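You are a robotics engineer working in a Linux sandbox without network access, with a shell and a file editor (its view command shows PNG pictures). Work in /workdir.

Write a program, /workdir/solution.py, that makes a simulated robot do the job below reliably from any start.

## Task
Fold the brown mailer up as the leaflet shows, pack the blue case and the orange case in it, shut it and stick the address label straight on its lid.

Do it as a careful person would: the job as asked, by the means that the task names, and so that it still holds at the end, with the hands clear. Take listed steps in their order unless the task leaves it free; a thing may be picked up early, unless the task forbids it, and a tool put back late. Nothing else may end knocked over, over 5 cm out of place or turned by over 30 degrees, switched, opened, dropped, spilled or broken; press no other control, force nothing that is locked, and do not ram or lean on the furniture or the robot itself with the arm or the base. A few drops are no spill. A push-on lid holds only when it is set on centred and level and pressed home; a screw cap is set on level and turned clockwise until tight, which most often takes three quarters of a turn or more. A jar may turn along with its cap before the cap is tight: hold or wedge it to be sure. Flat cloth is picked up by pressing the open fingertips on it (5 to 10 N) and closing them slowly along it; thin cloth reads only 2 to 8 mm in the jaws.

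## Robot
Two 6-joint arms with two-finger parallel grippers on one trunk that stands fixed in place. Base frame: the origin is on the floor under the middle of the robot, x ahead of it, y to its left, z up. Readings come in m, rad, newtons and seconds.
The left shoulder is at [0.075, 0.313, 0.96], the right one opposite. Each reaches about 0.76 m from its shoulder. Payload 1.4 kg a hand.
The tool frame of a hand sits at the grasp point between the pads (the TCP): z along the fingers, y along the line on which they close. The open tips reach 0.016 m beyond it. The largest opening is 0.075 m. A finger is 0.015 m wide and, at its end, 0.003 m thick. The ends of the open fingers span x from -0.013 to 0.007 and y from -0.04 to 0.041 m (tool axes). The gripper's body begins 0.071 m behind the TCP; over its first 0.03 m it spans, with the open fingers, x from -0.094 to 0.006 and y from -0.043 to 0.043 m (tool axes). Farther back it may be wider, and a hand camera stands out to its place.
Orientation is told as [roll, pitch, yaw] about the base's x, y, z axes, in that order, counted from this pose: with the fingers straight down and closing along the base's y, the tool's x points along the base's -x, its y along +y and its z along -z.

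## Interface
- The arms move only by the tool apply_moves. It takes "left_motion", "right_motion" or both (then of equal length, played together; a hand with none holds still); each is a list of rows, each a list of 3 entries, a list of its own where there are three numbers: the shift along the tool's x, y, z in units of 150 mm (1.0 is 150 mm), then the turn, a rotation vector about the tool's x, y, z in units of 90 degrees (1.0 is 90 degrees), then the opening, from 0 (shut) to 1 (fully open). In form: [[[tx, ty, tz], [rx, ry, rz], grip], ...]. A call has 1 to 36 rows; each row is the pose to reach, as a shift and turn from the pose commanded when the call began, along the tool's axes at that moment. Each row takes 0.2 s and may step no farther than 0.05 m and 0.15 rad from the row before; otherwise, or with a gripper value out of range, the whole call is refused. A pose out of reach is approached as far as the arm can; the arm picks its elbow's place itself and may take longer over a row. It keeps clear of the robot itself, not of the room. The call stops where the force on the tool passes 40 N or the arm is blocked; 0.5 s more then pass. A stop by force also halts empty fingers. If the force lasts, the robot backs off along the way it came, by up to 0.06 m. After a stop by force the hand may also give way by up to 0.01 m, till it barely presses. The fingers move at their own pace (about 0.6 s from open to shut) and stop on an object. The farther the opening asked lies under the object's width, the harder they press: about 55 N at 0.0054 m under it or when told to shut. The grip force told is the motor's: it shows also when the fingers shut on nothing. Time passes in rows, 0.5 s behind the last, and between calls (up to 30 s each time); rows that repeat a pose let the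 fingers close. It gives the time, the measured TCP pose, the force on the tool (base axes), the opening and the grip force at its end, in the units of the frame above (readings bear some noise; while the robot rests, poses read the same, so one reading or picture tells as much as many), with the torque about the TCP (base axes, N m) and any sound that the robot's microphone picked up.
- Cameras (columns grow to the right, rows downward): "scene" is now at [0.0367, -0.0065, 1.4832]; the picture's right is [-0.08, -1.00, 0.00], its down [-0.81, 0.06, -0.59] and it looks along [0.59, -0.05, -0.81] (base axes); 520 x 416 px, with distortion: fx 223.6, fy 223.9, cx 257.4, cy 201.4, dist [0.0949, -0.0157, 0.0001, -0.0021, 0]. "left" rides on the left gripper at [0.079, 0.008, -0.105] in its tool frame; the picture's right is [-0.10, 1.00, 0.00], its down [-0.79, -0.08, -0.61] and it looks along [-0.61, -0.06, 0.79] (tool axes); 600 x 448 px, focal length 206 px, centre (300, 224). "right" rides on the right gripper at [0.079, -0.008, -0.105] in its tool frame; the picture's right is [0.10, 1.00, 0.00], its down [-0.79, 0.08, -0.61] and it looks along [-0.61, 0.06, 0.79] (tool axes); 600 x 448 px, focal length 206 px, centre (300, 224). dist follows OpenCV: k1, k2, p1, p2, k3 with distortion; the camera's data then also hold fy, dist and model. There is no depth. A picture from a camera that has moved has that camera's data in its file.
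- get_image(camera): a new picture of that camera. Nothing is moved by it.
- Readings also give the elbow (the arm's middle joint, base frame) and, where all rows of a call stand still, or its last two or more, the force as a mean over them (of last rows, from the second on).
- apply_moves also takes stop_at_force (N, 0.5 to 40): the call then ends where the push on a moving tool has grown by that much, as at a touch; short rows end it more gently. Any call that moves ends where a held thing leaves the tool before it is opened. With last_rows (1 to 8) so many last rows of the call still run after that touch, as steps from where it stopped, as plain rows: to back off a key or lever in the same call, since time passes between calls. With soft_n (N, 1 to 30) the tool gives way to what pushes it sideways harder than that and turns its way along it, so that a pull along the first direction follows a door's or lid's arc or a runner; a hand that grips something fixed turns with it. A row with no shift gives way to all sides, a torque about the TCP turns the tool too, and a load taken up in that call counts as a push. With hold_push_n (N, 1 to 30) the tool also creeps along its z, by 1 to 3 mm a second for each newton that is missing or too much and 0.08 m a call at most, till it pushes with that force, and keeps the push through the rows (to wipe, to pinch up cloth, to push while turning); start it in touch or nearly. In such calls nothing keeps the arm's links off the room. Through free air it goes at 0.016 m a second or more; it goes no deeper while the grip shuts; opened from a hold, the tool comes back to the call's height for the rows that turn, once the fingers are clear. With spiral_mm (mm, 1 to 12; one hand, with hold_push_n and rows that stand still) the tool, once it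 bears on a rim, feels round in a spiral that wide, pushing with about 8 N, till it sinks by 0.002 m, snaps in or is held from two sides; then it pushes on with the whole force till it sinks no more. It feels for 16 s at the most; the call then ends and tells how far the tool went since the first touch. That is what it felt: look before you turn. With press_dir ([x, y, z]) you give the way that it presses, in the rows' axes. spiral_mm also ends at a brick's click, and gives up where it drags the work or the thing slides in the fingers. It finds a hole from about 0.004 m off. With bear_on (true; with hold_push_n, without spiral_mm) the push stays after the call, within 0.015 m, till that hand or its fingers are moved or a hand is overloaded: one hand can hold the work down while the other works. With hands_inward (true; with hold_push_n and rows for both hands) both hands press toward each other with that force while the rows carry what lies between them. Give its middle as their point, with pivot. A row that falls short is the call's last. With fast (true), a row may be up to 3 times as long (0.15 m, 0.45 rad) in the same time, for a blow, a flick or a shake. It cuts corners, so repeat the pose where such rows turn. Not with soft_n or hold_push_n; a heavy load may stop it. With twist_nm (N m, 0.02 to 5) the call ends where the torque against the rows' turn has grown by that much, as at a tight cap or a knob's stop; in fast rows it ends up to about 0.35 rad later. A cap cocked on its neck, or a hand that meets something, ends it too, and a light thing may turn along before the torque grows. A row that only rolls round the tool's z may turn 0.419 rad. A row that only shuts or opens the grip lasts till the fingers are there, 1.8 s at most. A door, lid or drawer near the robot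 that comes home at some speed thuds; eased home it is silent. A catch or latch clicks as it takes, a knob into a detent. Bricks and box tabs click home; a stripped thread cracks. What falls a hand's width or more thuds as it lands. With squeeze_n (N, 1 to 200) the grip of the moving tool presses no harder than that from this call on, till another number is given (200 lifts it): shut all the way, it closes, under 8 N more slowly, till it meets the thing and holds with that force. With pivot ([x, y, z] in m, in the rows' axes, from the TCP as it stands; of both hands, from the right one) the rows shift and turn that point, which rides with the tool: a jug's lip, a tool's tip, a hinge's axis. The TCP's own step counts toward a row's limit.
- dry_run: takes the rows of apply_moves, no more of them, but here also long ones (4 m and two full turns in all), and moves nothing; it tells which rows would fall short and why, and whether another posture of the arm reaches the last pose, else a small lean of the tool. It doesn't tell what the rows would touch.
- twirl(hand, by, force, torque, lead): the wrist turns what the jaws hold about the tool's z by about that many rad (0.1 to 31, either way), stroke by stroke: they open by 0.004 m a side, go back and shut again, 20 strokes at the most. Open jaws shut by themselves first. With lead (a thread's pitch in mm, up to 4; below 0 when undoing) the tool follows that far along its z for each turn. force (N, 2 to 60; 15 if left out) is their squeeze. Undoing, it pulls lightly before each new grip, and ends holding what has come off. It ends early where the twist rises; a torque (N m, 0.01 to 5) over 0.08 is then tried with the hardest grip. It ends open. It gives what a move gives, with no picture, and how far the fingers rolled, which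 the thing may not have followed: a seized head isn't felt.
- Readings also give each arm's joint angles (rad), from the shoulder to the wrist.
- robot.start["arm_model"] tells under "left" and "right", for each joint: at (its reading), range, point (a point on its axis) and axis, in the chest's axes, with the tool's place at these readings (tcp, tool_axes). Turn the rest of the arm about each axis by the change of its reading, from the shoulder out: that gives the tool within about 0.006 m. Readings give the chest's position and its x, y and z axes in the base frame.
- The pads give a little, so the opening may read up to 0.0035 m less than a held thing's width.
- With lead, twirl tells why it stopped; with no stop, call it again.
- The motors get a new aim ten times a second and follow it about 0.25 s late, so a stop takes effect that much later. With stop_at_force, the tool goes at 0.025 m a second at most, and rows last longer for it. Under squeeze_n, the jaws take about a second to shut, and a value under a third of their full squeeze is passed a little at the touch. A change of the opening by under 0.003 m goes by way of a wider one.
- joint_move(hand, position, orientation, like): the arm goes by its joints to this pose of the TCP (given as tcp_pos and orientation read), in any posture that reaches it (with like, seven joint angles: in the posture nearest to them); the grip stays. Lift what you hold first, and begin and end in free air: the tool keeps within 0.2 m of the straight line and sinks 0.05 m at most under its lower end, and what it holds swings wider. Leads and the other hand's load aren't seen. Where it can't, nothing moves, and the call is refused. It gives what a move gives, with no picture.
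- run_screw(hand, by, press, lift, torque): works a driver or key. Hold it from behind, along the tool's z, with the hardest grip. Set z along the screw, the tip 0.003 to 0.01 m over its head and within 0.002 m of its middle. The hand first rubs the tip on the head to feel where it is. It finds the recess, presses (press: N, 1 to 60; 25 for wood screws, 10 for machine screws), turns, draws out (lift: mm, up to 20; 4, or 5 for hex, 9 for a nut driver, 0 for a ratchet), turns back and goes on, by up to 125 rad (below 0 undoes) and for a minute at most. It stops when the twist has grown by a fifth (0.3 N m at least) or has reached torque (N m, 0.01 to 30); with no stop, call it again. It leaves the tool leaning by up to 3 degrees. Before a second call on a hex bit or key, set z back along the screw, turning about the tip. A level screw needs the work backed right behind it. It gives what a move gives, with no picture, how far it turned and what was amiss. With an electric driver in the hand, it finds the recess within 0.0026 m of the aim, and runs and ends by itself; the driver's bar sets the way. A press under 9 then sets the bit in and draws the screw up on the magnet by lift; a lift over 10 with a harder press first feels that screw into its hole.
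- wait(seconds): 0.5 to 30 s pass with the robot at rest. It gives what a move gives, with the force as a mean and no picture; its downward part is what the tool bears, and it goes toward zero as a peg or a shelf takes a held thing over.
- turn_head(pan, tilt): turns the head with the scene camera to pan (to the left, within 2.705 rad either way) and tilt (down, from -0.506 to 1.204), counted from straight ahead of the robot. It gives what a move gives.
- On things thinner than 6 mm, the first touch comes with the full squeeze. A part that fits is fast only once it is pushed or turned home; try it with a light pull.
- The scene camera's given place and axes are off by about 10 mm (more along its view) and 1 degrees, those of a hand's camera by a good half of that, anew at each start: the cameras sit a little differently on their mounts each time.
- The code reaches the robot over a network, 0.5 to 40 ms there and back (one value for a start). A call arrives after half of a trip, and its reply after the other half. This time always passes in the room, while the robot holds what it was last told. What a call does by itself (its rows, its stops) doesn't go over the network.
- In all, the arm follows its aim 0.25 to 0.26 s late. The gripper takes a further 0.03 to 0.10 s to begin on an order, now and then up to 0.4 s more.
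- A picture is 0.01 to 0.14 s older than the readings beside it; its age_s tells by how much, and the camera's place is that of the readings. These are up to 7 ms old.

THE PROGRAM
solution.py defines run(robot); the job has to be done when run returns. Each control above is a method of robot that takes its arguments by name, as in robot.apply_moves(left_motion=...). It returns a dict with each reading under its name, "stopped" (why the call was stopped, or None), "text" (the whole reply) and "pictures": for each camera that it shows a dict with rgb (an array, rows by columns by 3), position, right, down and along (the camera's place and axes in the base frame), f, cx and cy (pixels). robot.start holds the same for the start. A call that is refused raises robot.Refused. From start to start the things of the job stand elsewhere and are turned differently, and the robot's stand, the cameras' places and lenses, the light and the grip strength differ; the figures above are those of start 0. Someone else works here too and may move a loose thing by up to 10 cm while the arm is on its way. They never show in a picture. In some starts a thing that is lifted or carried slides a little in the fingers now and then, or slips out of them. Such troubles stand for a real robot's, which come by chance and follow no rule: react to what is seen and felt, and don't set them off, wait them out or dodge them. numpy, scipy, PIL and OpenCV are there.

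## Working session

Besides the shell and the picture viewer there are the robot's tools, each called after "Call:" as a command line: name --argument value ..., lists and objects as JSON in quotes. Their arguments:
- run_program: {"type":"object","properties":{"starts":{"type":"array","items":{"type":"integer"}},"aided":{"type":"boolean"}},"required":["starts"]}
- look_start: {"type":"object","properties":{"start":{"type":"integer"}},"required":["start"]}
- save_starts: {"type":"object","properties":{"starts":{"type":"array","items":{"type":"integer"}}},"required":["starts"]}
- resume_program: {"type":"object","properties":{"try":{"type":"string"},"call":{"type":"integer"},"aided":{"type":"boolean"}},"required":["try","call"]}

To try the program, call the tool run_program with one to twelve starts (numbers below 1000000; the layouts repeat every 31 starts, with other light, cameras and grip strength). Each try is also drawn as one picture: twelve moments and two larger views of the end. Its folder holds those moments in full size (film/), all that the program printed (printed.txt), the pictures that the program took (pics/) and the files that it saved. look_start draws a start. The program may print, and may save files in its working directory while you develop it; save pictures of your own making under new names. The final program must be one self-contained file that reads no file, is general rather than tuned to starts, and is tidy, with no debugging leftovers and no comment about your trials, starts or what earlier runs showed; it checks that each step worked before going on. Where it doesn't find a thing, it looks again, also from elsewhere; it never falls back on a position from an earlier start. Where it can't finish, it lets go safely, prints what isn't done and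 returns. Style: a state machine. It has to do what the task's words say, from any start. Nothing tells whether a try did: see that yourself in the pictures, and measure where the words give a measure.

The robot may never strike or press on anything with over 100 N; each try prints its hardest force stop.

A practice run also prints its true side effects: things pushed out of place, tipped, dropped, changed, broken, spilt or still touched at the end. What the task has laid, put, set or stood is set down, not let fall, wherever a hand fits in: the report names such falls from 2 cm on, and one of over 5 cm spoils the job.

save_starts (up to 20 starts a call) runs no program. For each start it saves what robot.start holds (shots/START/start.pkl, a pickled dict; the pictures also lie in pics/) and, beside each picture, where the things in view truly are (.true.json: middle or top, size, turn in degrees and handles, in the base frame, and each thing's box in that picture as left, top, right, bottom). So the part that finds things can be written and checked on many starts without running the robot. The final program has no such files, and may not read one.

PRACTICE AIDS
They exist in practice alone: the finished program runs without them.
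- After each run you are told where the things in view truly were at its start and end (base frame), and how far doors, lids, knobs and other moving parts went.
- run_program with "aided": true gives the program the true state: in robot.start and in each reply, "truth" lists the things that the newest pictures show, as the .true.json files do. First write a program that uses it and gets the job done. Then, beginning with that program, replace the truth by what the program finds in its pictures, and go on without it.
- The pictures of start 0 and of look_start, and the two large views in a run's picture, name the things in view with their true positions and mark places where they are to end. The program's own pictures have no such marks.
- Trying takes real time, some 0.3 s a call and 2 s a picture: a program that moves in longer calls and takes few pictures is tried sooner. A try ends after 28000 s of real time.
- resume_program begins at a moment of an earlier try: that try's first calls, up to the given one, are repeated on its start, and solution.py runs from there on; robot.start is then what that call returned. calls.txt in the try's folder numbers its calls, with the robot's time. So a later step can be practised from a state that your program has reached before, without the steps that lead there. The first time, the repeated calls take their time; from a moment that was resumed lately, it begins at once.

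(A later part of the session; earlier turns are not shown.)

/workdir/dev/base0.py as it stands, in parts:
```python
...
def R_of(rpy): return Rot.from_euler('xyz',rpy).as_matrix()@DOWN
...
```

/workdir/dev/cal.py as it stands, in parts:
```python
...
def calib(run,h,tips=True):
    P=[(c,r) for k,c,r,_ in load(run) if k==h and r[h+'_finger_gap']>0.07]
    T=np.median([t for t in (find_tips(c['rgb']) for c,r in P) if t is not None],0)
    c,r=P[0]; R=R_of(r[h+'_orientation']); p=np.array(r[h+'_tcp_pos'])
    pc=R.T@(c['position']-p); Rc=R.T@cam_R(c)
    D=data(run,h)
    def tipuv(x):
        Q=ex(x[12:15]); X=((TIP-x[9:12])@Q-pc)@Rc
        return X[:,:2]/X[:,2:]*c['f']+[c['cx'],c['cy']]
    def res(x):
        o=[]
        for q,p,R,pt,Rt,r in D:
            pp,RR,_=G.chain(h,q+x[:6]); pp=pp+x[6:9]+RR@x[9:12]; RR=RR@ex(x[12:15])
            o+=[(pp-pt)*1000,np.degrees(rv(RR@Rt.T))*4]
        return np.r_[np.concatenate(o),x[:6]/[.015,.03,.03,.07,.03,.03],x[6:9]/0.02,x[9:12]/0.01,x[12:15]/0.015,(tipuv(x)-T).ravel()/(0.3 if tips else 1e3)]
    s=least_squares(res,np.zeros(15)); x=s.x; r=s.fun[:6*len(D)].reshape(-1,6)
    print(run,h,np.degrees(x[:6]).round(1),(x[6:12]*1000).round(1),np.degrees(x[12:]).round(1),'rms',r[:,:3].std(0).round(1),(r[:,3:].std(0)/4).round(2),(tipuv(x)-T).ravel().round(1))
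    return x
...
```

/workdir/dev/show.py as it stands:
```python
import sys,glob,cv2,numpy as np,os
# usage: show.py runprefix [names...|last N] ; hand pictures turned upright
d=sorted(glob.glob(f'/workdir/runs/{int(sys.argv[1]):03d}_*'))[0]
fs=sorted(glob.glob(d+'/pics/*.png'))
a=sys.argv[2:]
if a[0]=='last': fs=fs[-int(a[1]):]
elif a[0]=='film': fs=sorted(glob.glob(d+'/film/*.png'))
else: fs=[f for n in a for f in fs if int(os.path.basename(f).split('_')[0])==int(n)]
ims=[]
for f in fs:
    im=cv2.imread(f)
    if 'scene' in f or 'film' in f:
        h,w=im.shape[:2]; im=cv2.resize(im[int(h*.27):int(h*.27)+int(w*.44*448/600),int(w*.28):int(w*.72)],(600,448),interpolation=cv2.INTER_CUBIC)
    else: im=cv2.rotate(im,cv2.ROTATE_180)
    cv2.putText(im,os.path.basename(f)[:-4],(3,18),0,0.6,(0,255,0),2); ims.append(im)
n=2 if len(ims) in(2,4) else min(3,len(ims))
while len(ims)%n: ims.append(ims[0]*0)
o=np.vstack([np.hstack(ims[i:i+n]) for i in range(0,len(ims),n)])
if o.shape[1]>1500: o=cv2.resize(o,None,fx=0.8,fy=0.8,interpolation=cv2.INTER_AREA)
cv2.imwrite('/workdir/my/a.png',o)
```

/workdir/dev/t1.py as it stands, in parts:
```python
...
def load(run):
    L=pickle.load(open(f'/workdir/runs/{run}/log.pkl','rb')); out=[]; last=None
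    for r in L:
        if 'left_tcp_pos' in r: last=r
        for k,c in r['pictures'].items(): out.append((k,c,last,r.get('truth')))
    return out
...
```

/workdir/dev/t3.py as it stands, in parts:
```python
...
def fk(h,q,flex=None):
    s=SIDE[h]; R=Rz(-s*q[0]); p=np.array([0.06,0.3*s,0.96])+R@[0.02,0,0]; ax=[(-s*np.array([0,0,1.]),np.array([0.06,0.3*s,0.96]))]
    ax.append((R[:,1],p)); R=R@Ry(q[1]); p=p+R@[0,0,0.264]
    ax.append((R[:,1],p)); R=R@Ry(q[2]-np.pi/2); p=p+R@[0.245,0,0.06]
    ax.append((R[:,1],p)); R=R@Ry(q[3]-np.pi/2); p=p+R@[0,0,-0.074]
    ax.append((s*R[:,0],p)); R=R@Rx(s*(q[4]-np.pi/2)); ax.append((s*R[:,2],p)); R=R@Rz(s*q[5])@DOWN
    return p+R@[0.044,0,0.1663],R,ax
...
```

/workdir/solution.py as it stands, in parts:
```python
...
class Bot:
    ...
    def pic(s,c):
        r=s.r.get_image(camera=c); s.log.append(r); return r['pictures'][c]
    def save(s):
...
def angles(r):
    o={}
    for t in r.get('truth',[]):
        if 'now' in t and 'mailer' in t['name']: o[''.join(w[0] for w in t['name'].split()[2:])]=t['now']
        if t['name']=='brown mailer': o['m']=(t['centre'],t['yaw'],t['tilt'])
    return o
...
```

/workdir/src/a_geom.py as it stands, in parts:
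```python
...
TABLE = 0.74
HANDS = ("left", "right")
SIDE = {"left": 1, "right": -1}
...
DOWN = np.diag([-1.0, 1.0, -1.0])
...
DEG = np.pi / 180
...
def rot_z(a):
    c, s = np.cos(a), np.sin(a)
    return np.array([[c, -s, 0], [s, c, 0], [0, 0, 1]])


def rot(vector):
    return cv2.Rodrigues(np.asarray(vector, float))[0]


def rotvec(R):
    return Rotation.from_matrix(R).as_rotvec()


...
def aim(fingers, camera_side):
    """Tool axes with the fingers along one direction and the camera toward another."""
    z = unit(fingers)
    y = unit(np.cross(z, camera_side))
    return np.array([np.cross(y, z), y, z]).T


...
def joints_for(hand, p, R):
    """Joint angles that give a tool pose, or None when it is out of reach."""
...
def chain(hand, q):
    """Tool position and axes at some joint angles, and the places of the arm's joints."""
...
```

```bash
cd /workdir; sed -i "s#s=least_squares(res,np.zeros(15));#s=least_squares(res,np.zeros(15),loss='soft_l1',f_scale=1.5);#" dev/cal.py; python dev/cal.py | tail -12 | cut -c1-150
cat > src/b_rig.py <<'E'


# ---------------------------------------------------------------- moving the arms

OPENING = 0.075
TIP = 0.016


class Trouble(Exception):
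    """A step could not be done."""


class Arm:
    """One arm: what it was last told, and how its readings map to where it truly is."""

    def __init__(self, hand, reply):
        self.hand = hand
        self.offsets, self.shift = np.zeros(6), np.zeros(3)
        self.mount_p, self.mount_R = np.zeros(3), np.eye(3)
        self.grip = 1.0
        self.update(reply)
        self.told = self.read

    def update(self, reply):
        h = self.hand
        self.read = (np.array(reply[h + "_tcp_pos"], float),
                     Rotation.from_euler("xyz", reply[h + "_orientation"]).as_matrix() @ DOWN)
        self.force = np.array(reply[h + "_wrist_force"], float)
        self.gap = float(reply[h + "_finger_gap"])

    def to_true(self, p, R):
        q = joints_for(self.hand, p, R)
        if q is None:
            return p, R
        p, R, _ = chain(self.hand, q + self.offsets)
        return p + self.shift, R

    def to_read(self, p, R):
        q = joints_for(self.hand, p - self.shift, R)
        if q is None:
            raise Trouble("a pose is out of the %s arm's reach" % self.hand)
        return chain(self.hand, q - self.offsets)[:2]

    @property
    def pose(self):
        return self.to_true(*self.read)

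    @property
    def goal(self):
        return self.to_true(*self.told)

    def tip(self, finger=0):
        """Where the end of a finger (+1, -1; 0 for their middle) truly is."""
        p, R = self.pose
        return p + R @ [0, finger * self.gap / 2, TIP]


def at_tip(point, R, grip=0.0, finger=0):
    """The waypoint that puts the end of a finger at a point."""
    return np.asarray(point, float) - R @ [0, finger * grip * OPENING / 2, TIP], R, grip


class Rig:
    """Both arms and the cameras."""

    def __init__(self, robot):
        self.robot = robot
        self.reply = robot.start
        self.arms = {h: Arm(h, robot.start) for h in HANDS}
        self.sounds = []

    def __getitem__(self, hand):
        return self.arms[hand]

    def take(self, reply):
        self.reply = reply
        for arm in self.arms.values():
            arm.update(reply)

    def move(self, paths, step=0.04, turn=0.14, rest=0, **options):
        """Lead one or both hands through waypoints (position, axes, grip), in step with each other."""
        paths = {h: path if isinstance(path, list) else [path] for h, path in paths.items()}
        count = max(map(len, paths.values()))
        last = {h: (*self[h].goal, self[h].grip) for h in paths}
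        rows = {h: [] for h in paths}
        for i in range(count):
            goal = {h: path[min(i, len(path) - 1)] for h, path in paths.items()}
            spin = {h: rotvec(last[h][1].T @ goal[h][1]) for h in paths}
            n = max(max(np.linalg.norm(goal[h][0] - last[h][0]) / step, np.linalg.norm(spin[h]) / turn) for h in paths)
            n = max(1, int(np.ceil(n - 1e-6)))
            for h in paths:
                (p0, R0, g0), (p1, _, g1) = last[h], goal[h]
                for t in np.arange(1, n + 1) / n:
                    rows[h].append((*self[h].to_read(p0 + (p1 - p0) * t, R0 @ rot(spin[h] * t)), g0 + (g1 - g0) * t))
            last = goal
        for h in rows:
            rows[h] += rows[h][-1:] * rest
        for first in range(0, len(next(iter(rows.values()))), 36):
            if not self._play({h: r[first:first + 36] for h, r in rows.items()}, options):
                return False
        return True

    def _play(self, rows, options):
        motion = {}
        for h, poses in rows.items():
            p0, R0 = self[h].told
            motion[h + "_motion"] = [[(R0.T @ (p - p0) / 0.15).tolist(), (rotvec(R0.T @ R) / (np.pi / 2)).tolist(),
                                      float(np.clip(g, 0, 1))] for p, R, g in poses]
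        self.take(self.robot.apply_moves(**motion, **options))
        text = self.reply["text"]
        done = self.reply["stopped"] is None and "out of reach" not in text and "robot's body" not in text
        for h, poses in rows.items():
            self[h].told = poses[-1][:2] if done else self[h].read
            self[h].grip = poses[-1][2]
        return done

    def settle(self, goals, within=0.001, tries=3):
        """In free air, work off what joint friction leaves between the hands and their goals."""
        for _ in range(tries):
            paths = {}
            for h, (p, R, g) in goals.items():
                miss = p - self[h].pose[0]
                if np.linalg.norm(miss) > within:
                    paths[h] = (self[h].goal[0] + 0.8 * miss, R, g)
            if not paths:
                break
            self.move(paths)
E
cat > dev/x.py <<'E'


# ---- dev helpers
import pickle
np.set_printoptions(precision=1,suppress=True,linewidth=220)
LOG=open('log.txt','a')
def log(*a): print(*a,file=LOG,flush=True)
def angles(r):
    o={}
    for t in r.get('truth',[]):
        if 'now' in t and 'mailer' in t['name']: o[''.join(w[0] for w in t['name'].split()[2:])]=t['now']
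        if t['name']=='brown mailer': o['m']=(t['centre'],t['yaw'],t['tilt'])
    return o
class X(Rig):
    def __init__(s,robot,cal=None):
        super().__init__(robot); s.L=[]; s.o=np.zeros(3); s.Q=np.eye(3)
        if cal:
            for h in HANDS:
                x=np.array(cal[h]); a=s[h]; a.offsets,a.shift,a.mount_p,a.mount_R=x[:6],x[6:9],x[9:12],rot(x[12:15])
    def take(s,r):
        super().take(r); s.L.append(r)
        for l in r['text'].split('\n'):
            if ':' not in l or any(k in l for k in('reach','sound','heard','click','stop')): log('   >>',l)
    def pic(s,c):
        r=s.robot.get_image(camera=c); s.L.append(r); s.truth=r; return r['pictures'][c]
    def frame(s):
        m=angles(s.L[-1])['m']; s.o=np.array([m[0][0],m[0][1],TABLE]); s.Q=rot_z(m[1]*DEG)
    def P(s,x,y,z): return s.o+s.Q@np.array([x,y,z])/1000
    def A(s,z,x): return s.Q@aim(z,x)
    def loc(s,p): return s.Q.T@(p-s.o)*1000
    def rep(s,tag,h,finger=0,keys=None):
        a=s[h]; A=angles(s.L[-1]); p,R=a.goal
        log(tag,h[0],'tip',s.loc(a.tip(finger)),'lag',s.Q.T@(a.pose[0]-p)*1000,'F',s.Q.T@a.force,'gap %.1f'%(a.gap*1000),' '.join('%s %.0f'%(k,v) if abs(v)>5 else '%s %.1f'%(k,v) for k,v in sorted(A.items()) if k!='m' and abs(v)>0.25),'m',s.loc(np.array(A['m'][0])) if 'm' in A else '',A.get('m',[0])[1:])
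    def park(s):
        s.move({h:(np.array([0.3,0.42*SIDE[h],1.0]),DOWN,1.0) for h in HANDS})
    def save(s):
        pickle.dump(s.L,open('log.pkl','wb'))
E
python - <<'E'
import pickle
with open('/workdir/dev/x.py','a') as f:
    print('CAL={',file=f)
    for s in (13,26,7):
        o=pickle.load(open(f'/workdir/my/cal_{s}.pkl','rb')); print(s,':',{h:v.round(5).tolist() for h,v in o.items()},',',file=f)
    print('}',file=f)
E
cat > mk.sh <<'E'
#!/bin/bash
# experiment build: library + dev helpers + stdin
cd /workdir; cat src/a_geom.py src/b_rig.py dev/x.py - > solution.py; python -m py_compile solution.py
E
chmod +x mk.sh
./mk.sh <<'E'
def run(robot):
    b=X(robot,CAL[13]); b.park(); b.pic('scene'); b.frame()
    RL=b.A([0.35,0.3,-1],[-1,-1,0])
    b.move({'left':at_tip(b.P(-10,0,40),RL)}); b.move({'left':at_tip(b.P(-10,0,6),RL)}); b.rep('L','left')
    b.move({'left':at_tip(b.P(-10,0,-12),RL)},step=0.005); b.rep('L','left')
    for beta,y in((20,22),(35,-25),(8,30)):
        R=b.A([-np.sin(beta*DEG),0,-np.cos(beta*DEG)],[0,-1,0]); f=1 if R[2,1]<0 else -1; g=0.5
        W=lambda x,z:{'right':at_tip(b.P(x,y,z),R,g,f)}
        log('beta',beta)
        b.move(W(206,40)); b.move(W(206,8)); b.rep('above','right',f)
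        for z in (4,2,0,-2,-4):
            b.move(W(206,z)); b.rep('down %d'%z,'right',f)
        for x in (200,194,188,182):
            b.move(W(x,-2)); b.rep('in %d'%x,'right',f)
        b.pic('right'); b.pic('scene')
        for z in (2,5,8,11,15,20):
            b.move(W(182,z)); b.rep('up %d'%z,'right',f)
        b.pic('right')
        b.move(W(215,20)); b.rep('off','right',f)
    b.save()
E
```

```text
008_start13 left [-0.7 -0.1  1.3 -5.4 -1.1  0.8] [-17.3  -0.1   5.1   0.2  -6.   -0.7] [ 0.1  0.2 -0.2] rms [2.3 0.8 2.2] [0.21 0.32 0.24] [3.6 0.9 0.
008_start13 right [ 0.7  0.4 -0.2 -0.4  1.4 -1.4] [ -1.4   0.1   1.2   2.1  -5.5 -14.2] [-0.2 -0.2 -0.3] rms [0.6 1.3 0.6] [0.18 0.09 0.16] [ 0.1 -1.9
008_start13 left [-0.8 -0.2  1.1 -5.1 -1.1  1.3] [-18.3  -0.8   3.4  -1.   -5.1  -0.4] [0.1 0.1 0.4] rms [2.2 1.  2.4] [0.22 0.32 0.24] [ 1.9  0.1 -0.
008_start13 right [ 0.8  0.4 -0.1 -0.6  1.4 -1.8] [ -1.4  -0.8   3.6   2.3  -5.7 -12.5] [-0.1 -0.1  0.1] rms [0.8 1.2 0.6] [0.18 0.1  0.16] [ 0.  -0.2
008_start26 left [ 0.   0.2  0.3 -1.4  0.4 -0.3] [-3.5  0.9  0.1 -2.  -2.6 -0.6] [-0.4 -0.6  0.1] rms [0.9 1.  0.8] [0.19 0.13 0.18] [-0.   0.6 -3.1 -
008_start26 right [ 0.3  0.3  0.2 -3.1  1.9  1.4] [-10.4   2.1   4.6   0.2   3.4   8.6] [-0.  -0.5  0.3] rms [1.  1.5 0.8] [0.2  0.16 0.2 ] [ 0.6  3.4
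008_start26 left [-0.   0.1  0.4 -1.3  0.4 -0.9] [-3.8  1.   0.5 -2.6 -3.4  0.4] [-0.4 -0.6 -0.4] rms [1.  1.  0.8] [0.19 0.13 0.18] [ 0.5  0.  -1.4  
008_start26 right [ 0.3  0.   0.4 -2.9  1.9  2.5] [-10.1   1.    3.5  -1.6   3.    9.2] [ 0.  -0.5 -0.7] rms [1.1 1.7 0.9] [0.19 0.17 0.2 ] [ 0.7  0.7
008_start7 left [-0.4  0.   0.7 -1.8 -0.1  1.1] [-5.5 -1.5  1.8 -4.1 -4.7  7.8] [-0.  -0.8 -0.2] rms [0.8 1.5 0.8] [0.22 0.17 0.25] [ 1.1 -0.7 -2.3 -0
008_start7 right [ 0.2  0.4 -0.2 -2.6  1.2  0.4] [ -9.1   1.5   0.2 -10.1   5.   17.5] [ 0.3 -0.   0.1] rms [0.8 1.7 0.9] [0.15 0.11 0.18] [ 2.5  2.5 
008_start7 left [-0.5 -0.1  0.8 -1.8 -0.1  1.1] [-6.  -1.5  2.9 -4.8 -4.9  9.6] [ 0.  -0.8 -0.1] rms [1.  1.6 0.8] [0.22 0.16 0.25] [ 0.5 -0.  -1.2  0
008_start7 right [ 0.2  0.3 -0.1 -2.6  1.2  0.2] [-10.1  -0.1   0.7 -12.4   5.3  18.8] [ 0.3 -0.   0.2] rms [1. 2. 1.] [0.16 0.11 0.18] [ 0.8  0.2 -0.
```

Call:
run_program --starts '[13]' --aided true

```text
start 13: the program ran to its end; ended at 48 s after 68 calls; force stops 0; side effects: pin mailer is still touched; picture: runs/010_start13/film.png
truly, at the start (base frame, m): brown mailer middle [0.431, -0.007, 0.741], turned -88.0 degrees; blue case middle [0.578, 0.268, 0.748], turned 11.0 degrees; brown mailer inside top [0.435, -0.006, 0.743], turned -88.0 degrees; orange case middle [0.593, 0.175, 0.748], turned 90.0 degrees; address label middle [0.512, -0.339, 0.815], turned -79.0 degrees; brown mailer right front ear middle [0.359, -0.11, 0.741], turned to -0.0 degrees (shut 90.0, open 0.0); brown mailer right outer wall middle [0.434, -0.118, 0.741], turned to -0.0 degrees (shut 90.0, open 0.0); brown mailer front wall middle [0.354, -0.009, 0.741], turned to 0.0 degrees (shut 90.0, open 0.0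); brown mailer right wall top middle [0.435, -0.148, 0.741], turned to -0.0 degrees (shut 90.0, open 0.0); brown mailer left front ear middle [0.352, 0.092, 0.741], turned to -0.0 degrees (shut 90.0, open 0.0); brown mailer right inner wall middle [0.436, -0.178, 0.741], turned to -0.0 degrees (shut 90.0, open 0.0); brown mailer left inner wall middle [0.426, 0.165, 0.741], turned to -0.0 degrees (shut 90.0, open 0.0); brown mailer left wall top middle [0.427, 0.135, 0.741], turned to -0.0 degrees (shut 90.0, open 0.0); brown mailer left outer wall middle [0.428, 0.104, 0.741], turned to -0.0 degrees (shut 90.0, open 0.0); brown mailer right back ear middle [0.51, -0.106, 0.741], turned to 0.0 degrees (shut 90.0, open 0.0); brown mailer back wall middle [0.508, -0.004, 0.741], turned to -0.0 degrees (shut 90.0, open 0.0)
truly, at the end (base frame, m): brown mailer middle [0.434, -0.009, 0.741], turned -88.0 degrees; blue case middle [0.578, 0.268, 0.748], turned 11.0 degrees; brown mailer inside top [0.438, -0.009, 0.743], turned -88.0 degrees; orange case middle [0.593, 0.175, 0.748], turned 90.0 degrees; address label middle [0.512, -0.34, 0.815], turned -79.0 degrees; brown mailer right inner wall middle [0.439, -0.18, 0.743], turned to 1.0 degrees (shut 90.0, open 0.0); brown mailer right wall top middle [0.438, -0.151, 0.742], turned to 0.9 degrees (shut 90.0, open 0.0); brown mailer front wall middle [0.357, -0.011, 0.742], turned to 0.0 degrees (shut 90.0, open 0.0); brown mailer back wall middle [0.511, -0.006, 0.741], turned to 0.0 degrees (shut 90.0, open 0.0); brown mailer right outer wall middle [0.437, -0.12, 0.742], turned to 0.0 degrees (shut 90.0, open 0.0); brown mailer left outer wall middle [0.43, 0.102, 0.742], turned to 0.0 degrees (shut 90.0, open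 0.0); brown mailer right back ear middle [0.513, -0.108, 0.742], turned to 0.0 degrees (shut 90.0, open 0.0); brown mailer left front ear middle [0.355, 0.09, 0.742], turned to 0.0 degrees (shut 90.0, open 0.0); brown mailer left back ear middle [0.506, 0.095, 0.742], turned to 0.0 degrees (shut 90.0, open 0.0); brown mailer left wall top middle [0.43, 0.133, 0.742], turned to -0.0 degrees (shut 90.0, open 0.0); brown mailer right front ear middle [0.362, -0.112, 0.742], turned to 0.0 degrees (shut 90.0, open 0.0)
truly, parts that move: brown mailer right front ear turns from 90 (shut) to 0 (open) degrees: -0 at the start, -0 to -0 on the way, 0 at the end; brown mailer right outer wall turns from 90 (shut) to 0 (open) degrees: -0 at the start, -0 to 5.7 on the way, 0 at the end; brown mailer front wall turns from 90 (shut) to 0 (open) degrees: 0 at the start, 0 to 0 on the way, 0 at the end; brown mailer right wall top turns from 90 (shut) to 0 (open) degrees: -0 at the start, -0.1 to 3.1 on the way, 0.9 at the end; brown mailer left front ear turns from 90 (shut) to 0 (open) degrees: -0 at the start, -0 to -0 on the way, 0 at the end; brown mailer right inner wall turns from 90 (shut) to 0 (open) degrees: -0 at the start, -0.1 to 2.6 on the way, 1 at the end; brown mailer left inner wall turns from 90 (shut) to 0 (open) degrees: -0 at the start, -0 to -0 on the way, -0 at the end; brown mailer left wall top turns from 90 (shut) to 0 (open) degrees: -0 at the start, -0 to -0 on the way, -0 at the end
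```

```bash
cd /workdir; cat $(ls -d runs/* | tail -1)/log.txt
```

```text
L l tip [-9.1  0.7  8.9] lag [0.8 0.6 2.8] F [0.7 1.5 0.5] gap 0.0  m [0. 0. 1.] (-88.0, 0)
L l tip [-6.6  3.2  5.7] lag [ 3.3  3.  17.6] F [-2.6 -2.7  4.9] gap 0.0  m [1.1 2.  1. ] (-88.0, 0)
beta 20
above r tip [207.8  24.6  12.2] lag [1.9 2.4 4. ] F [ 0.2  0.8 -0.4] gap 37.0  m [1.1 2.  1. ] (-88.0, 0)
down 4 r tip [207.7  23.2   7.8] lag [1.9 1.1 3.6] F [ 0.3 -0.1 -0.6] gap 37.0  m [1.1 2.  1. ] (-88.0, 0)
down 2 r tip [207.2  22.2   5. ] lag [1.2 0.2 2.8] F [ 0.8 -1.8  0.2] gap 37.0  m [1.1 2.  1. ] (-88.0, 0)
down 0 r tip [207.4  23.1   2.9] lag [1.6 1.1 2.7] F [-0.1  0.9  0. ] gap 37.0  m [1.1 2.  1. ] (-88.0, 0)
down -2 r tip [206.9  23.    1.5] lag [1.1 0.9 3.3] F [-0.  -1.3  2.3] gap 37.0  m [1.1 2.  1. ] (-88.0, 0)
down -4 r tip [207.   22.9   1.5] lag [1.2 0.9 5.3] F [1.6 0.2 1.7] gap 37.0  m [1.1 2.  1. ] (-88.0, 0)
in 200 r tip [206.2  23.1   1.7] lag [6.1 1.1 3.5] F [ 1.7 -0.2  2.6] gap 37.3  m [1.1 2.  1. ] (-88.0, 0)
in 194 r tip [205.9  22.9   1.5] lag [11.5  1.   3.2] F [ 3.1 -0.8  4.2] gap 37.3  m [1.1 2.  1. ] (-88.0, 0)
in 188 r tip [197.7  23.6   1.5] lag [9.1 1.5 3. ] F [ 2.1 -0.4  4.2] gap 37.3  m [1.1 2.  1. ] (-88.0, 0)
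in 182 r tip [196.9  23.8   1.7] lag [14.1  1.8  3.3] F [3.2 1.  1.2] gap 37.4  m [1.1 2.  1. ] (-88.0, 0)
up 2 r tip [197.   23.6   1.9] lag [14.3  1.7 -0.6] F [ 3.  -0.   0.7] gap 37.4  m [1.1 2.  1. ] (-88.0, 0)
up 5 r tip [196.9  23.5   2. ] lag [14.2  1.6 -3.5] F [3.3 0.1 0.3] gap 37.2  m [1.1 2.  1. ] (-88.0, 0)
up 8 r tip [196.9  23.4   2.3] lag [14.2  1.5 -6.2] F [ 2.7 -0.5 -0.8] gap 37.2  m [1.1 2.  1. ] (-88.0, 0)
up 11 r tip [196.8  23.5   4.5] lag [14.1  1.5 -7. ] F [ 3.8  1.6 -0.4] gap 37.2 row 1.2 m [1.1 2.  1. ] (-88.0, 0)
up 15 r tip [197.   23.6   8.5] lag [14.2  1.6 -7. ] F [ 3.   0.8 -0.2] gap 37.4 riw 0.7 row 2.3 rwt 1.0 m [1.1 2.  1. ] (-88.0, 0)
up 20 r tip [196.6  23.4  13.5] lag [13.8  1.4 -7. ] F [ 3.1 -0.1 -1.2] gap 37.4 riw 1.9 row 3.6 rwt 2.2 m [1.1 2.  1. ] (-88.0, 0)
off r tip [214.   19.7  15.4] lag [-1.2 -2.1 -4.8] F [-0.2  0.7 -0.3] gap 37.2 riw 1.2 row 0.4 rwt 1.1 m [1.1 2.  1. ] (-88.0, 0)
beta 35
above r tip [206.1 -24.3  12.6] lag [0.1 0.6 4.4] F [0.  0.8 0.6] gap 37.2 riw 1.2 row 0.4 rwt 1.1 m [1.1 2.  1. ] (-88.0, 0)
down 4 r tip [205.7 -24.    7.2] lag [-0.3  0.9  3.1] F [-0.5  0.6  0.9] gap 37.2 riw 1.2 row 0.4 rwt 1.1 m [1.1 2.  1. ] (-88.0, 0)
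down 2 r tip [205.5 -23.8   4.8] lag [-0.5  1.1  2.7] F [-0.1 -1.3 -0.3] gap 37.2 riw 1.2 row 0.4 rwt 1.1 m [1.1 2.  1. ] (-88.0, 0)
down 0 r tip [205.6 -24.4   2.7] lag [-0.4  0.6  2.6] F [0.4 0.2 1.2] gap 37.2 riw 1.2 row 0.4 rwt 1.1 m [1.1 2.  1. ] (-88.0, 0)
down -2 r tip [205.7 -24.2   2.6] lag [-0.3  0.8  4.4] F [-0.4 -1.1  1.1] gap 37.2 riw 1.2 row 0.4 rwt 1.1 m [1.1 2.  1. ] (-88.0, 0)
down -4 r tip [205.7 -24.2   2.4] lag [-0.3  0.8  6.3] F [ 1.  -0.3  2.7] gap 37.2 riw 1.2 row 0.4 rwt 1.1 m [1.1 2.  1. ] (-88.0, 0)
in 200 r tip [203.7 -24.3   2.6] lag [3.8 0.8 4.4] F [ 2.5 -0.4  2.8] gap 37.0 riw 1.2 row 0.4 rwt 1.1 m [1.1 2.  1. ] (-88.0, 0)
in 194 r tip [201.4 -23.5   2.6] lag [7.4 1.6 4.4] F [2.5 0.9 3.1] gap 37.0 riw 1.2 row 0.4 rwt 1.1 m [1.1 2.  1. ] (-88.0, 0)
in 188 r tip [198.  -22.5   2.3] lag [9.7 2.6 4.1] F [ 5.1 -0.4  3.3] gap 37.2 riw 1.2 row 0.4 rwt 1.1 m [1.1 3.  1. ] (-88.0, 0)
in 182 r tip [196.8 -22.5   2.6] lag [14.2  2.6  4.3] F [5.7 1.3 4.5] gap 37.3 riw 1.2 row 0.4 rwt 1.1 m [1.1 3.  1. ] (-88.0, 0)
up 2 r tip [196.9 -22.6   2.6] lag [14.3  2.5  0.3] F [4.3 1.1 3.5] gap 37.3 riw 1.2 row 0.4 rwt 1.1 m [1.1 3.  1. ] (-88.0, 0)
up 5 r tip [197.  -22.6   2.7] lag [14.2  2.4 -2.6] F [3.8 0.7 2.4] gap 37.3 riw 1.2 row 0.4 rwt 1.1 m [1.1 3.  1. ] (-88.0, 0)
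up 8 r tip [196.9 -22.7   3. ] lag [13.9  2.2 -5.3] F [ 4.1 -0.  -0.5] gap 37.3 riw 1.2 row 0.3 rwt 1.1 m [1.1 3.  1. ] (-88.0, 0)
up 11 r tip [196.7 -22.6   4.9] lag [13.7  2.4 -6.4] F [ 3.5 -0.  -1.1] gap 37.3 riw 1.2 row 1.2 rwt 1.1 m [1.1 3.  1. ] (-88.0, 0)
up 15 r tip [196.4 -22.6   7.4] lag [13.3  2.3 -8. ] F [ 3.5  0.6 -0.2] gap 37.3 riw 1.2 row 2.5 rwt 1.1 m [1.1 3.  1. ] (-88.0, 0)
up 20 r tip [196.3 -22.6  12.3] lag [13.2  2.2 -8.1] F [ 4.   0.4 -0.4] gap 37.3 riw 2.3 row 3.7 rwt 2.7 m [1.1 3.  1. ] (-88.0, 0)
off r tip [212.4 -25.4  19. ] lag [-2.8 -0.5 -1.2] F [-1.4 -0.5  0.5] gap 37.0 riw 1.1 rwt 1.0 m [1.1 3.  1. ] (-88.0, 0)
beta 8
above r tip [203.9  31.1  10.5] lag [-1.7  0.9  2.6] F [-0.3 -0.8  0.7] gap 37.0 riw 1.1 rwt 1.0 m [2.1 2.9 1. ] (-88.0, 0)
down 4 r tip [204.3  31.5   7.3] lag [-1.3  1.4  3.4] F [-0.4 -0.6  0.6] gap 37.0 riw 1.1 rwt 1.0 m [2.1 2.9 1. ] (-88.0, 0)
down 2 r tip [204.1  31.1   5. ] lag [-1.6  0.9  3.1] F [-0.   2.2  0. ] gap 37.0 riw 1.1 rwt 1.0 m [2.1 2.9 1. ] (-88.0, 0)
down 0 r tip [204.8  31.8   2.8] lag [-0.9  1.6  2.8] F [-0.   2.1 -0.6] gap 37.0 riw 1.1 rwt 1.0 m [2.1 2.9 1. ] (-88.0, 0)
down -2 r tip [204.8  31.1   1.3] lag [-0.9  1.   3.3] F [ 0.8 -0.5  1. ] gap 37.0 riw 1.1 rwt 1.0 m [2.1 2.9 1. ] (-88.0, 0)
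down -4 r tip [204.7  31.2   1.3] lag [-1.   1.1  5.3] F [-0.3 -0.2  2.6] gap 37.0 riw 1.1 rwt 1.0 m [2.1 2.9 1. ] (-88.0, 0)
in 200 r tip [203.8  30.9   0.9] lag [3.9 0.7 2.8] F [ 1.2 -0.9  1.8] gap 37.1 riw 1.1 rwt 1.0 m [2.1 2.9 1. ] (-88.0, 0)
in 194 r tip [198.4  30.8   0.8] lag [4.4 0.6 2.6] F [ 2.  -1.4  2.3] gap 37.1 riw 1.1 rwt 1.0 m [2.1 2.9 1. ] (-88.0, 0)
in 188 r tip [198.   30.6   1.3] lag [9.7 0.5 2.9] F [ 2.4 -0.4  0. ] gap 37.2 riw 1.1 rwt 1.0 m [2.1 2.9 1. ] (-88.0, 0)
in 182 r tip [197.5  30.5   1. ] lag [14.8  0.4  2.4] F [ 3.8 -1.2  0.3] gap 37.6 riw 1.0 rwt 1.0 m [2.1 2.9 1. ] (-88.0, 0)
up 2 r tip [197.6  30.6   1.6] lag [14.8  0.6 -1.1] F [ 3.8 -0.3 -1. ] gap 37.6 riw 1.0 rwt 1.0 m [2.1 2.9 1. ] (-88.0, 0)
up 5 r tip [197.6  30.5   1.6] lag [14.8  0.5 -4.1] F [ 3.1 -0.   1. ] gap 37.6 riw 1.0 rwt 1.0 m [2.1 2.9 1. ] (-88.0, 0)
up 8 r tip [197.7  30.7   2.8] lag [14.9  0.7 -5.9] F [2.9 1.1 0. ] gap 37.6 riw 1.0 row 0.6 rwt 1.0 m [2.1 2.9 1. ] (-88.0, 0)
up 11 r tip [197.6  30.6   5.9] lag [14.9  0.6 -5.8] F [ 3.3  0.2 -0.4] gap 37.4 riw 1.0 row 2.3 rwt 1.0 m [2.1 2.9 1. ] (-88.0, 0)
up 15 r tip [197.   30.8  10.5] lag [14.3  0.7 -5.2] F [ 2.3  1.  -0.7] gap 37.4 riw 1.6 row 3.8 rwt 1.9 m [2.1 2.9 1. ] (-88.0, 0)
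up 20 r tip [196.9  30.4  16.4] lag [14.1  0.4 -4.3] F [ 2.6 -0.1  0.2] gap 37.4 riw 2.6 row 6 rwt 3.1 m [2.1 2.9 1. ] (-88.0, 0)
off r tip [211.8  28.7  19. ] lag [-3.2 -1.3 -1.2] F [-1.   2.2  0.3] gap 37.1 riw 1.0 rwt 0.9 m [2.1 2.9 1. ] (-88.0, 0)
```

```bash
cd /workdir; ./mk.sh <<'E'
def run(robot):
    b=X(robot,CAL[13]); b.park(); b.pic('scene'); b.frame()
    RL=b.A([0.5,0.0,-1],[-1,-1,0])
    b.move({'left':at_tip(b.P(-45,20,40),RL)}); b.move({'left':at_tip(b.P(-45,20,6),RL)}); b.rep('L','left')
    b.move({'left':at_tip(b.P(-48,18,-16),RL)},step=0.005); b.rep('L','left'); b.frame()
    def W(th,r,beta,off=0,g=0.0):
        R=b.A([0,np.sin(beta*DEG),-np.cos(beta*DEG)],[1,0,0]); t=th*DEG
        return at_tip(b.P(40,-49.4-r*np.cos(t)-off*np.sin(t),1.5+r*np.sin(t)-off*np.cos(t)),R,g)
    mv=lambda *w,**k: b.move({'right':list(w)},**k)
    mv(W(0,66,15,-40)); mv(W(0,66,15,-6)); mv(W(0,66,15,4)); b.rep('down','right')
    mv(W(0,38,15,3),step=0.005); b.rep('in','right')
    for th in (10,20,30,40,50):
        mv(W(th,40,15,-2),step=0.005); b.rep('arc %d'%th,'right')
    b.pic('scene'); b.pic('right')
    mv(W(50,75,15)); b.rep('released','right')
    b.take(robot.wait(seconds=10)); b.rep('waited','right')
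    b.pic('right')
    b.save()
E
```

```text
(no output)
```

Call:
run_program --starts '[13]' --aided true

```text
start 13: the program ran to its end; ended at 29 s after 19 calls; force stops 0; side effects: pin mailer is still touched; picture: runs/011_start13/film.png
truly, at the start (base frame, m): brown mailer middle [0.431, -0.007, 0.741], turned -88.0 degrees; blue case middle [0.578, 0.268, 0.748], turned 11.0 degrees; brown mailer inside top [0.435, -0.006, 0.743], turned -88.0 degrees; orange case middle [0.593, 0.175, 0.748], turned 90.0 degrees; address label middle [0.512, -0.339, 0.815], turned -79.0 degrees; brown mailer right front ear middle [0.359, -0.11, 0.741], turned to -0.0 degrees (shut 90.0, open 0.0); brown mailer right outer wall middle [0.434, -0.118, 0.741], turned to -0.0 degrees (shut 90.0, open 0.0); brown mailer front wall middle [0.354, -0.009, 0.741], turned to 0.0 degrees (shut 90.0, open 0.0); brown mailer right wall top middle [0.435, -0.148, 0.741], turned to -0.0 degrees (shut 90.0, open 0.0); brown mailer left front ear middle [0.352, 0.092, 0.741], turned to -0.0 degrees (shut 90.0, open 0.0); brown mailer right inner wall middle [0.436, -0.178, 0.741], turned to -0.0 degrees (shut 90.0, open 0.0); brown mailer left inner wall middle [0.426, 0.165, 0.741], turned to -0.0 degrees (shut 90.0, open 0.0); brown mailer left wall top middle [0.427, 0.135, 0.741], turned to -0.0 degrees (shut 90.0, open 0.0); brown mailer left outer wall middle [0.428, 0.104, 0.741], turned to -0.0 degrees (shut 90.0, open 0.0); brown mailer right back ear middle [0.51, -0.106, 0.741], turned to 0.0 degrees (shut 90.0, open 0.0); brown mailer back wall middle [0.508, -0.004, 0.741], turned to -0.0 degrees (shut 90.0, open 0.0)
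truly, at the end (base frame, m): brown mailer middle [0.437, -0.009, 0.741], turned -85.0 degrees; blue case middle [0.578, 0.268, 0.748], turned 11.0 degrees; brown mailer inside top [0.441, -0.009, 0.743], turned -85.0 degrees; orange case middle [0.593, 0.175, 0.748], turned 90.0 degrees; address label middle [0.512, -0.339, 0.815], turned -79.0 degrees; brown mailer left outer wall middle [0.427, 0.102, 0.742], turned to 0.0 degrees (shut 90.0, open 0.0); brown mailer left back ear middle [0.503, 0.098, 0.742], turned to 0.0 degrees (shut 90.0, open 0.0); brown mailer back wall middle [0.514, -0.002, 0.741], turned to 0.0 degrees (shut 90.0, open 0.0); brown mailer front wall middle [0.36, -0.015, 0.742], turned to 0.0 degrees (shut 90.0, open 0.0); brown mailer left wall top middle [0.425, 0.132, 0.742], turned to -0.0 degrees (shut 90.0, open 0.0); brown mailer right front ear middle [0.37, -0.116, 0.742], turned to 0.0 degrees (shut 90.0, open 0.0); brown mailer left front ear middle [0.353, 0.086, 0.742], turned to 0.0 degrees (shut 90.0, open 0.0); brown mailer left inner wall middle [0.422, 0.162, 0.742], turned to -0.0 degrees (shut 90.0, open 0.0); brown mailer left lid wing middle [0.581, 0.095, 0.742], turned to 0.0 degrees (shut 90.0, open 0.0); brown mailer lid middle [0.589, 0.004, 0.742], turned to -0.0 degrees (shut 90.0, open 0.0); brown mailer right outer wall middle [0.446, -0.12, 0.742], turned to 0.0 degrees (shut 90.0, open 0.0)
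truly, parts that move: brown mailer right front ear turns from 90 (shut) to 0 (open) degrees: -0 at the start, -0 to -0 on the way, 0 at the end; brown mailer right outer wall turns from 90 (shut) to 0 (open) degrees: -0 at the start, -0 to -0 on the way, 0 at the end; brown mailer front wall turns from 90 (shut) to 0 (open) degrees: 0 at the start, 0 to 0 on the way, 0 at the end; brown mailer right wall top turns from 90 (shut) to 0 (open) degrees: -0 at the start, -0 to -0 on the way, -0 at the end; brown mailer left front ear turns from 90 (shut) to 0 (open) degrees: -0 at the start, -0 to -0 on the way, 0 at the end; brown mailer right inner wall turns from 90 (shut) to 0 (open) degrees: -0 at the start, -0 to -0 on the way, -0 at the end; brown mailer left inner wall turns from 90 (shut) to 0 (open) degrees: -0 at the start, -0 to -0 on the way, -0 at the end; brown mailer left wall top turns from 90 (shut) to 0 (open) degrees: -0 at the start, -0 to -0 on the way, -0 at the end
```

```bash
cd /workdir; cat $(ls -d runs/* | tail -1)/log.txt; python dev/show.py 11 last 3
```

```text
L l tip [-44.3  21.    8.7] lag [0.7 1.  2.7] F [-0.2  0.4  0.9] gap 0.0  m [0. 0. 1.] (-88.0, 0)
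L l tip [-43.6  20.6   4.4] lag [ 4.1  2.6 20.3] F [-2.4 -0.6  6.8] gap 0.0  m [0. 0. 1.] (-88.0, 0)
down r tip [  40.2 -115.8    1.9] lag [ 0.2 -0.3  4.4] F [ 0.4 -1.5  4.5] gap 0.0  m [0. 0. 1.] (-88.0, 0)
in r tip [  40.3 -106.1    1.8] lag [  0.1 -17.8   3.5] F [-0.5 -4.1  3.7] gap 0.0  m [0. 0. 1.] (-88.0, 0)
arc 10 r tip [ 43.9 -99.8   4.3] lag [  3.6 -10.6  -6. ] F [-0.2 -0.6 -0.9] gap 0.0  m [2.2 4.9 1. ] (-85.0, 0)
arc 20 r tip [ 39.4 -90.6  13.5] lag [-0.6 -4.  -3.5] F [ 0.5 -1.4 -0.6] gap 0.0  m [2.2 5.9 1. ] (-85.0, 0)
arc 30 r tip [ 39.8 -87.1  18.6] lag [-0.2 -3.8 -4.6] F [0.6 0.5 0.5] gap 0.0  m [2.2 5.9 1. ] (-85.0, 0)
arc 40 r tip [ 39.7 -81.6  24.1] lag [-0.4 -2.7 -4.6] F [ 0.2 -0.2 -0.7] gap 0.0  m [2.2 5.9 1. ] (-85.0, 0)
arc 50 r tip [ 39.2 -77.1  29.7] lag [-0.9 -3.3 -3.7] F [-0.  -0.3 -0.9] gap 0.0  m [2.2 5.9 1. ] (-85.0, 0)
released r tip [ 38.9 -96.2  57. ] lag [-1.1  1.5 -2. ] F [-0.8  0.4  0.2] gap 0.0  m [2.2 5.9 1. ] (-85.0, 0)
waited r tip [ 39.  -96.7  56.8] lag [-1.   1.  -2.2] F [-0.2  0.5 -0.1] gap 0.0  m [2.2 5.9 1. ] (-85.0, 0)
```

```bash
cd /workdir; cat > dev/stiff.py <<'E'
import sys,re,pickle; sys.path.insert(0,'/workdir/src'); sys.path.insert(0,'/workdir/dev')
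from a_geom import *
from t3 import fk,R_of
np.set_printoptions(precision=3,suppress=True,linewidth=200)
for run in ('006_start21','005_start21'):
  L=[r for r in pickle.load(open(f'/workdir/runs/{run}/log.pkl','rb')) if 'left_tcp_pos' in r]
  for l in open(f'/workdir/runs/{run}/printed.txt'):
    m=re.match(r'(\w+) cmd \[(.*?)\] err \[(.*?)\] rot \[(.*?)\]',l)
    if not m: continue
    h=m[1]; p,e,ro=[np.array(m[i].split(),float) for i in(2,3,4)]
    r=min(L,key=lambda r:np.linalg.norm(r[h+'_tcp_pos']-(p+e))); R=R_of(r[h+'_orientation'])
    F=np.array(r[h+'_wrist_force']); T=np.array(r[h+'_wrist_torque'])
    if np.linalg.norm(F)<7: continue
    q=joints_for(h,p+e,R); dq=q-joints_for(h,p,rot(-ro)@R); pp,_,ax=fk(h,q)
    tau=np.array([a@(np.cross(pp-o,F)+T) for a,o in ax])
    print(h[0],dq*1000,tau,(tau/dq).round(0))
E
python dev/stiff.py | head -30
```

```text
l [  0.726 -21.874  -0.744  17.631   1.003  -1.205] [-0.37  -1.584 -0.221  0.497 -0.188 -0.029] [-509.   72.  297.   28. -188.   24.]
l [ -2.072 -33.447  -2.963  32.216  -3.271  -1.254] [-0.572 -1.992 -0.212  0.613 -0.18  -0.02 ] [276.  60.  71.  19.  55.  16.]
l [ -2.49  -46.961  -2.047  43.262  -4.539   0.642] [-0.828 -3.18  -1.045  0.503 -0.338  0.019] [332.  68. 510.  12.  74.  30.]
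r [ -5.583 -32.837  -8.263  46.372  -5.357   2.031] [-0.713 -2.281 -0.505  0.592 -0.404  0.174] [128.  69.  61.  13.  75.  86.]
l [ -6.167 -56.568  -7.068  60.24  -12.492  -0.707] [-1.223 -3.706 -1.161  0.638 -0.25  -0.047] [198.  66. 164.  11.  20.  67.]
r [ -5.946 -33.075  -8.334  46.94   -6.377   1.589] [-0.831 -1.83  -0.418  0.479 -0.266  0.127] [140.  55.  50.  10.  42.  80.]
l [-12.484 -65.294 -10.511  75.692 -23.366  -3.17 ] [-1.327 -4.609 -0.824  1.235 -0.516 -0.053] [106.  71.  78.  16.  22.  17.]
r [ -5.994 -32.837  -8.818  47.236  -6.38    1.52 ] [-1.122 -1.646 -0.227  0.522 -0.085  0.099] [187.  50.  26.  11.  13.  65.]
l [-18.52  -77.328  -9.223  88.051 -34.233  -7.454] [-1.521 -5.506 -1.501  1.083 -0.682  0.023] [ 82.  71. 163.  12.  20.  -3.]
r [ -5.994 -32.837  -8.818  47.236  -6.38    1.52 ] [-1.122 -1.646 -0.227  0.522 -0.085  0.099] [187.  50.  26.  11.  13.  65.]
r [-29.11  -22.493 -11.41   57.136   4.053  -2.468] [-2.219 -2.378 -1.081  0.261  0.263  0.044] [ 76. 106.  95.   5.  65. -18.]
r [-39.685 -25.181 -18.788  84.199  38.904 -10.547] [-2.148 -1.835 -0.449  0.474  0.49   0.012] [54. 73. 24.  6. 13. -1.]
```

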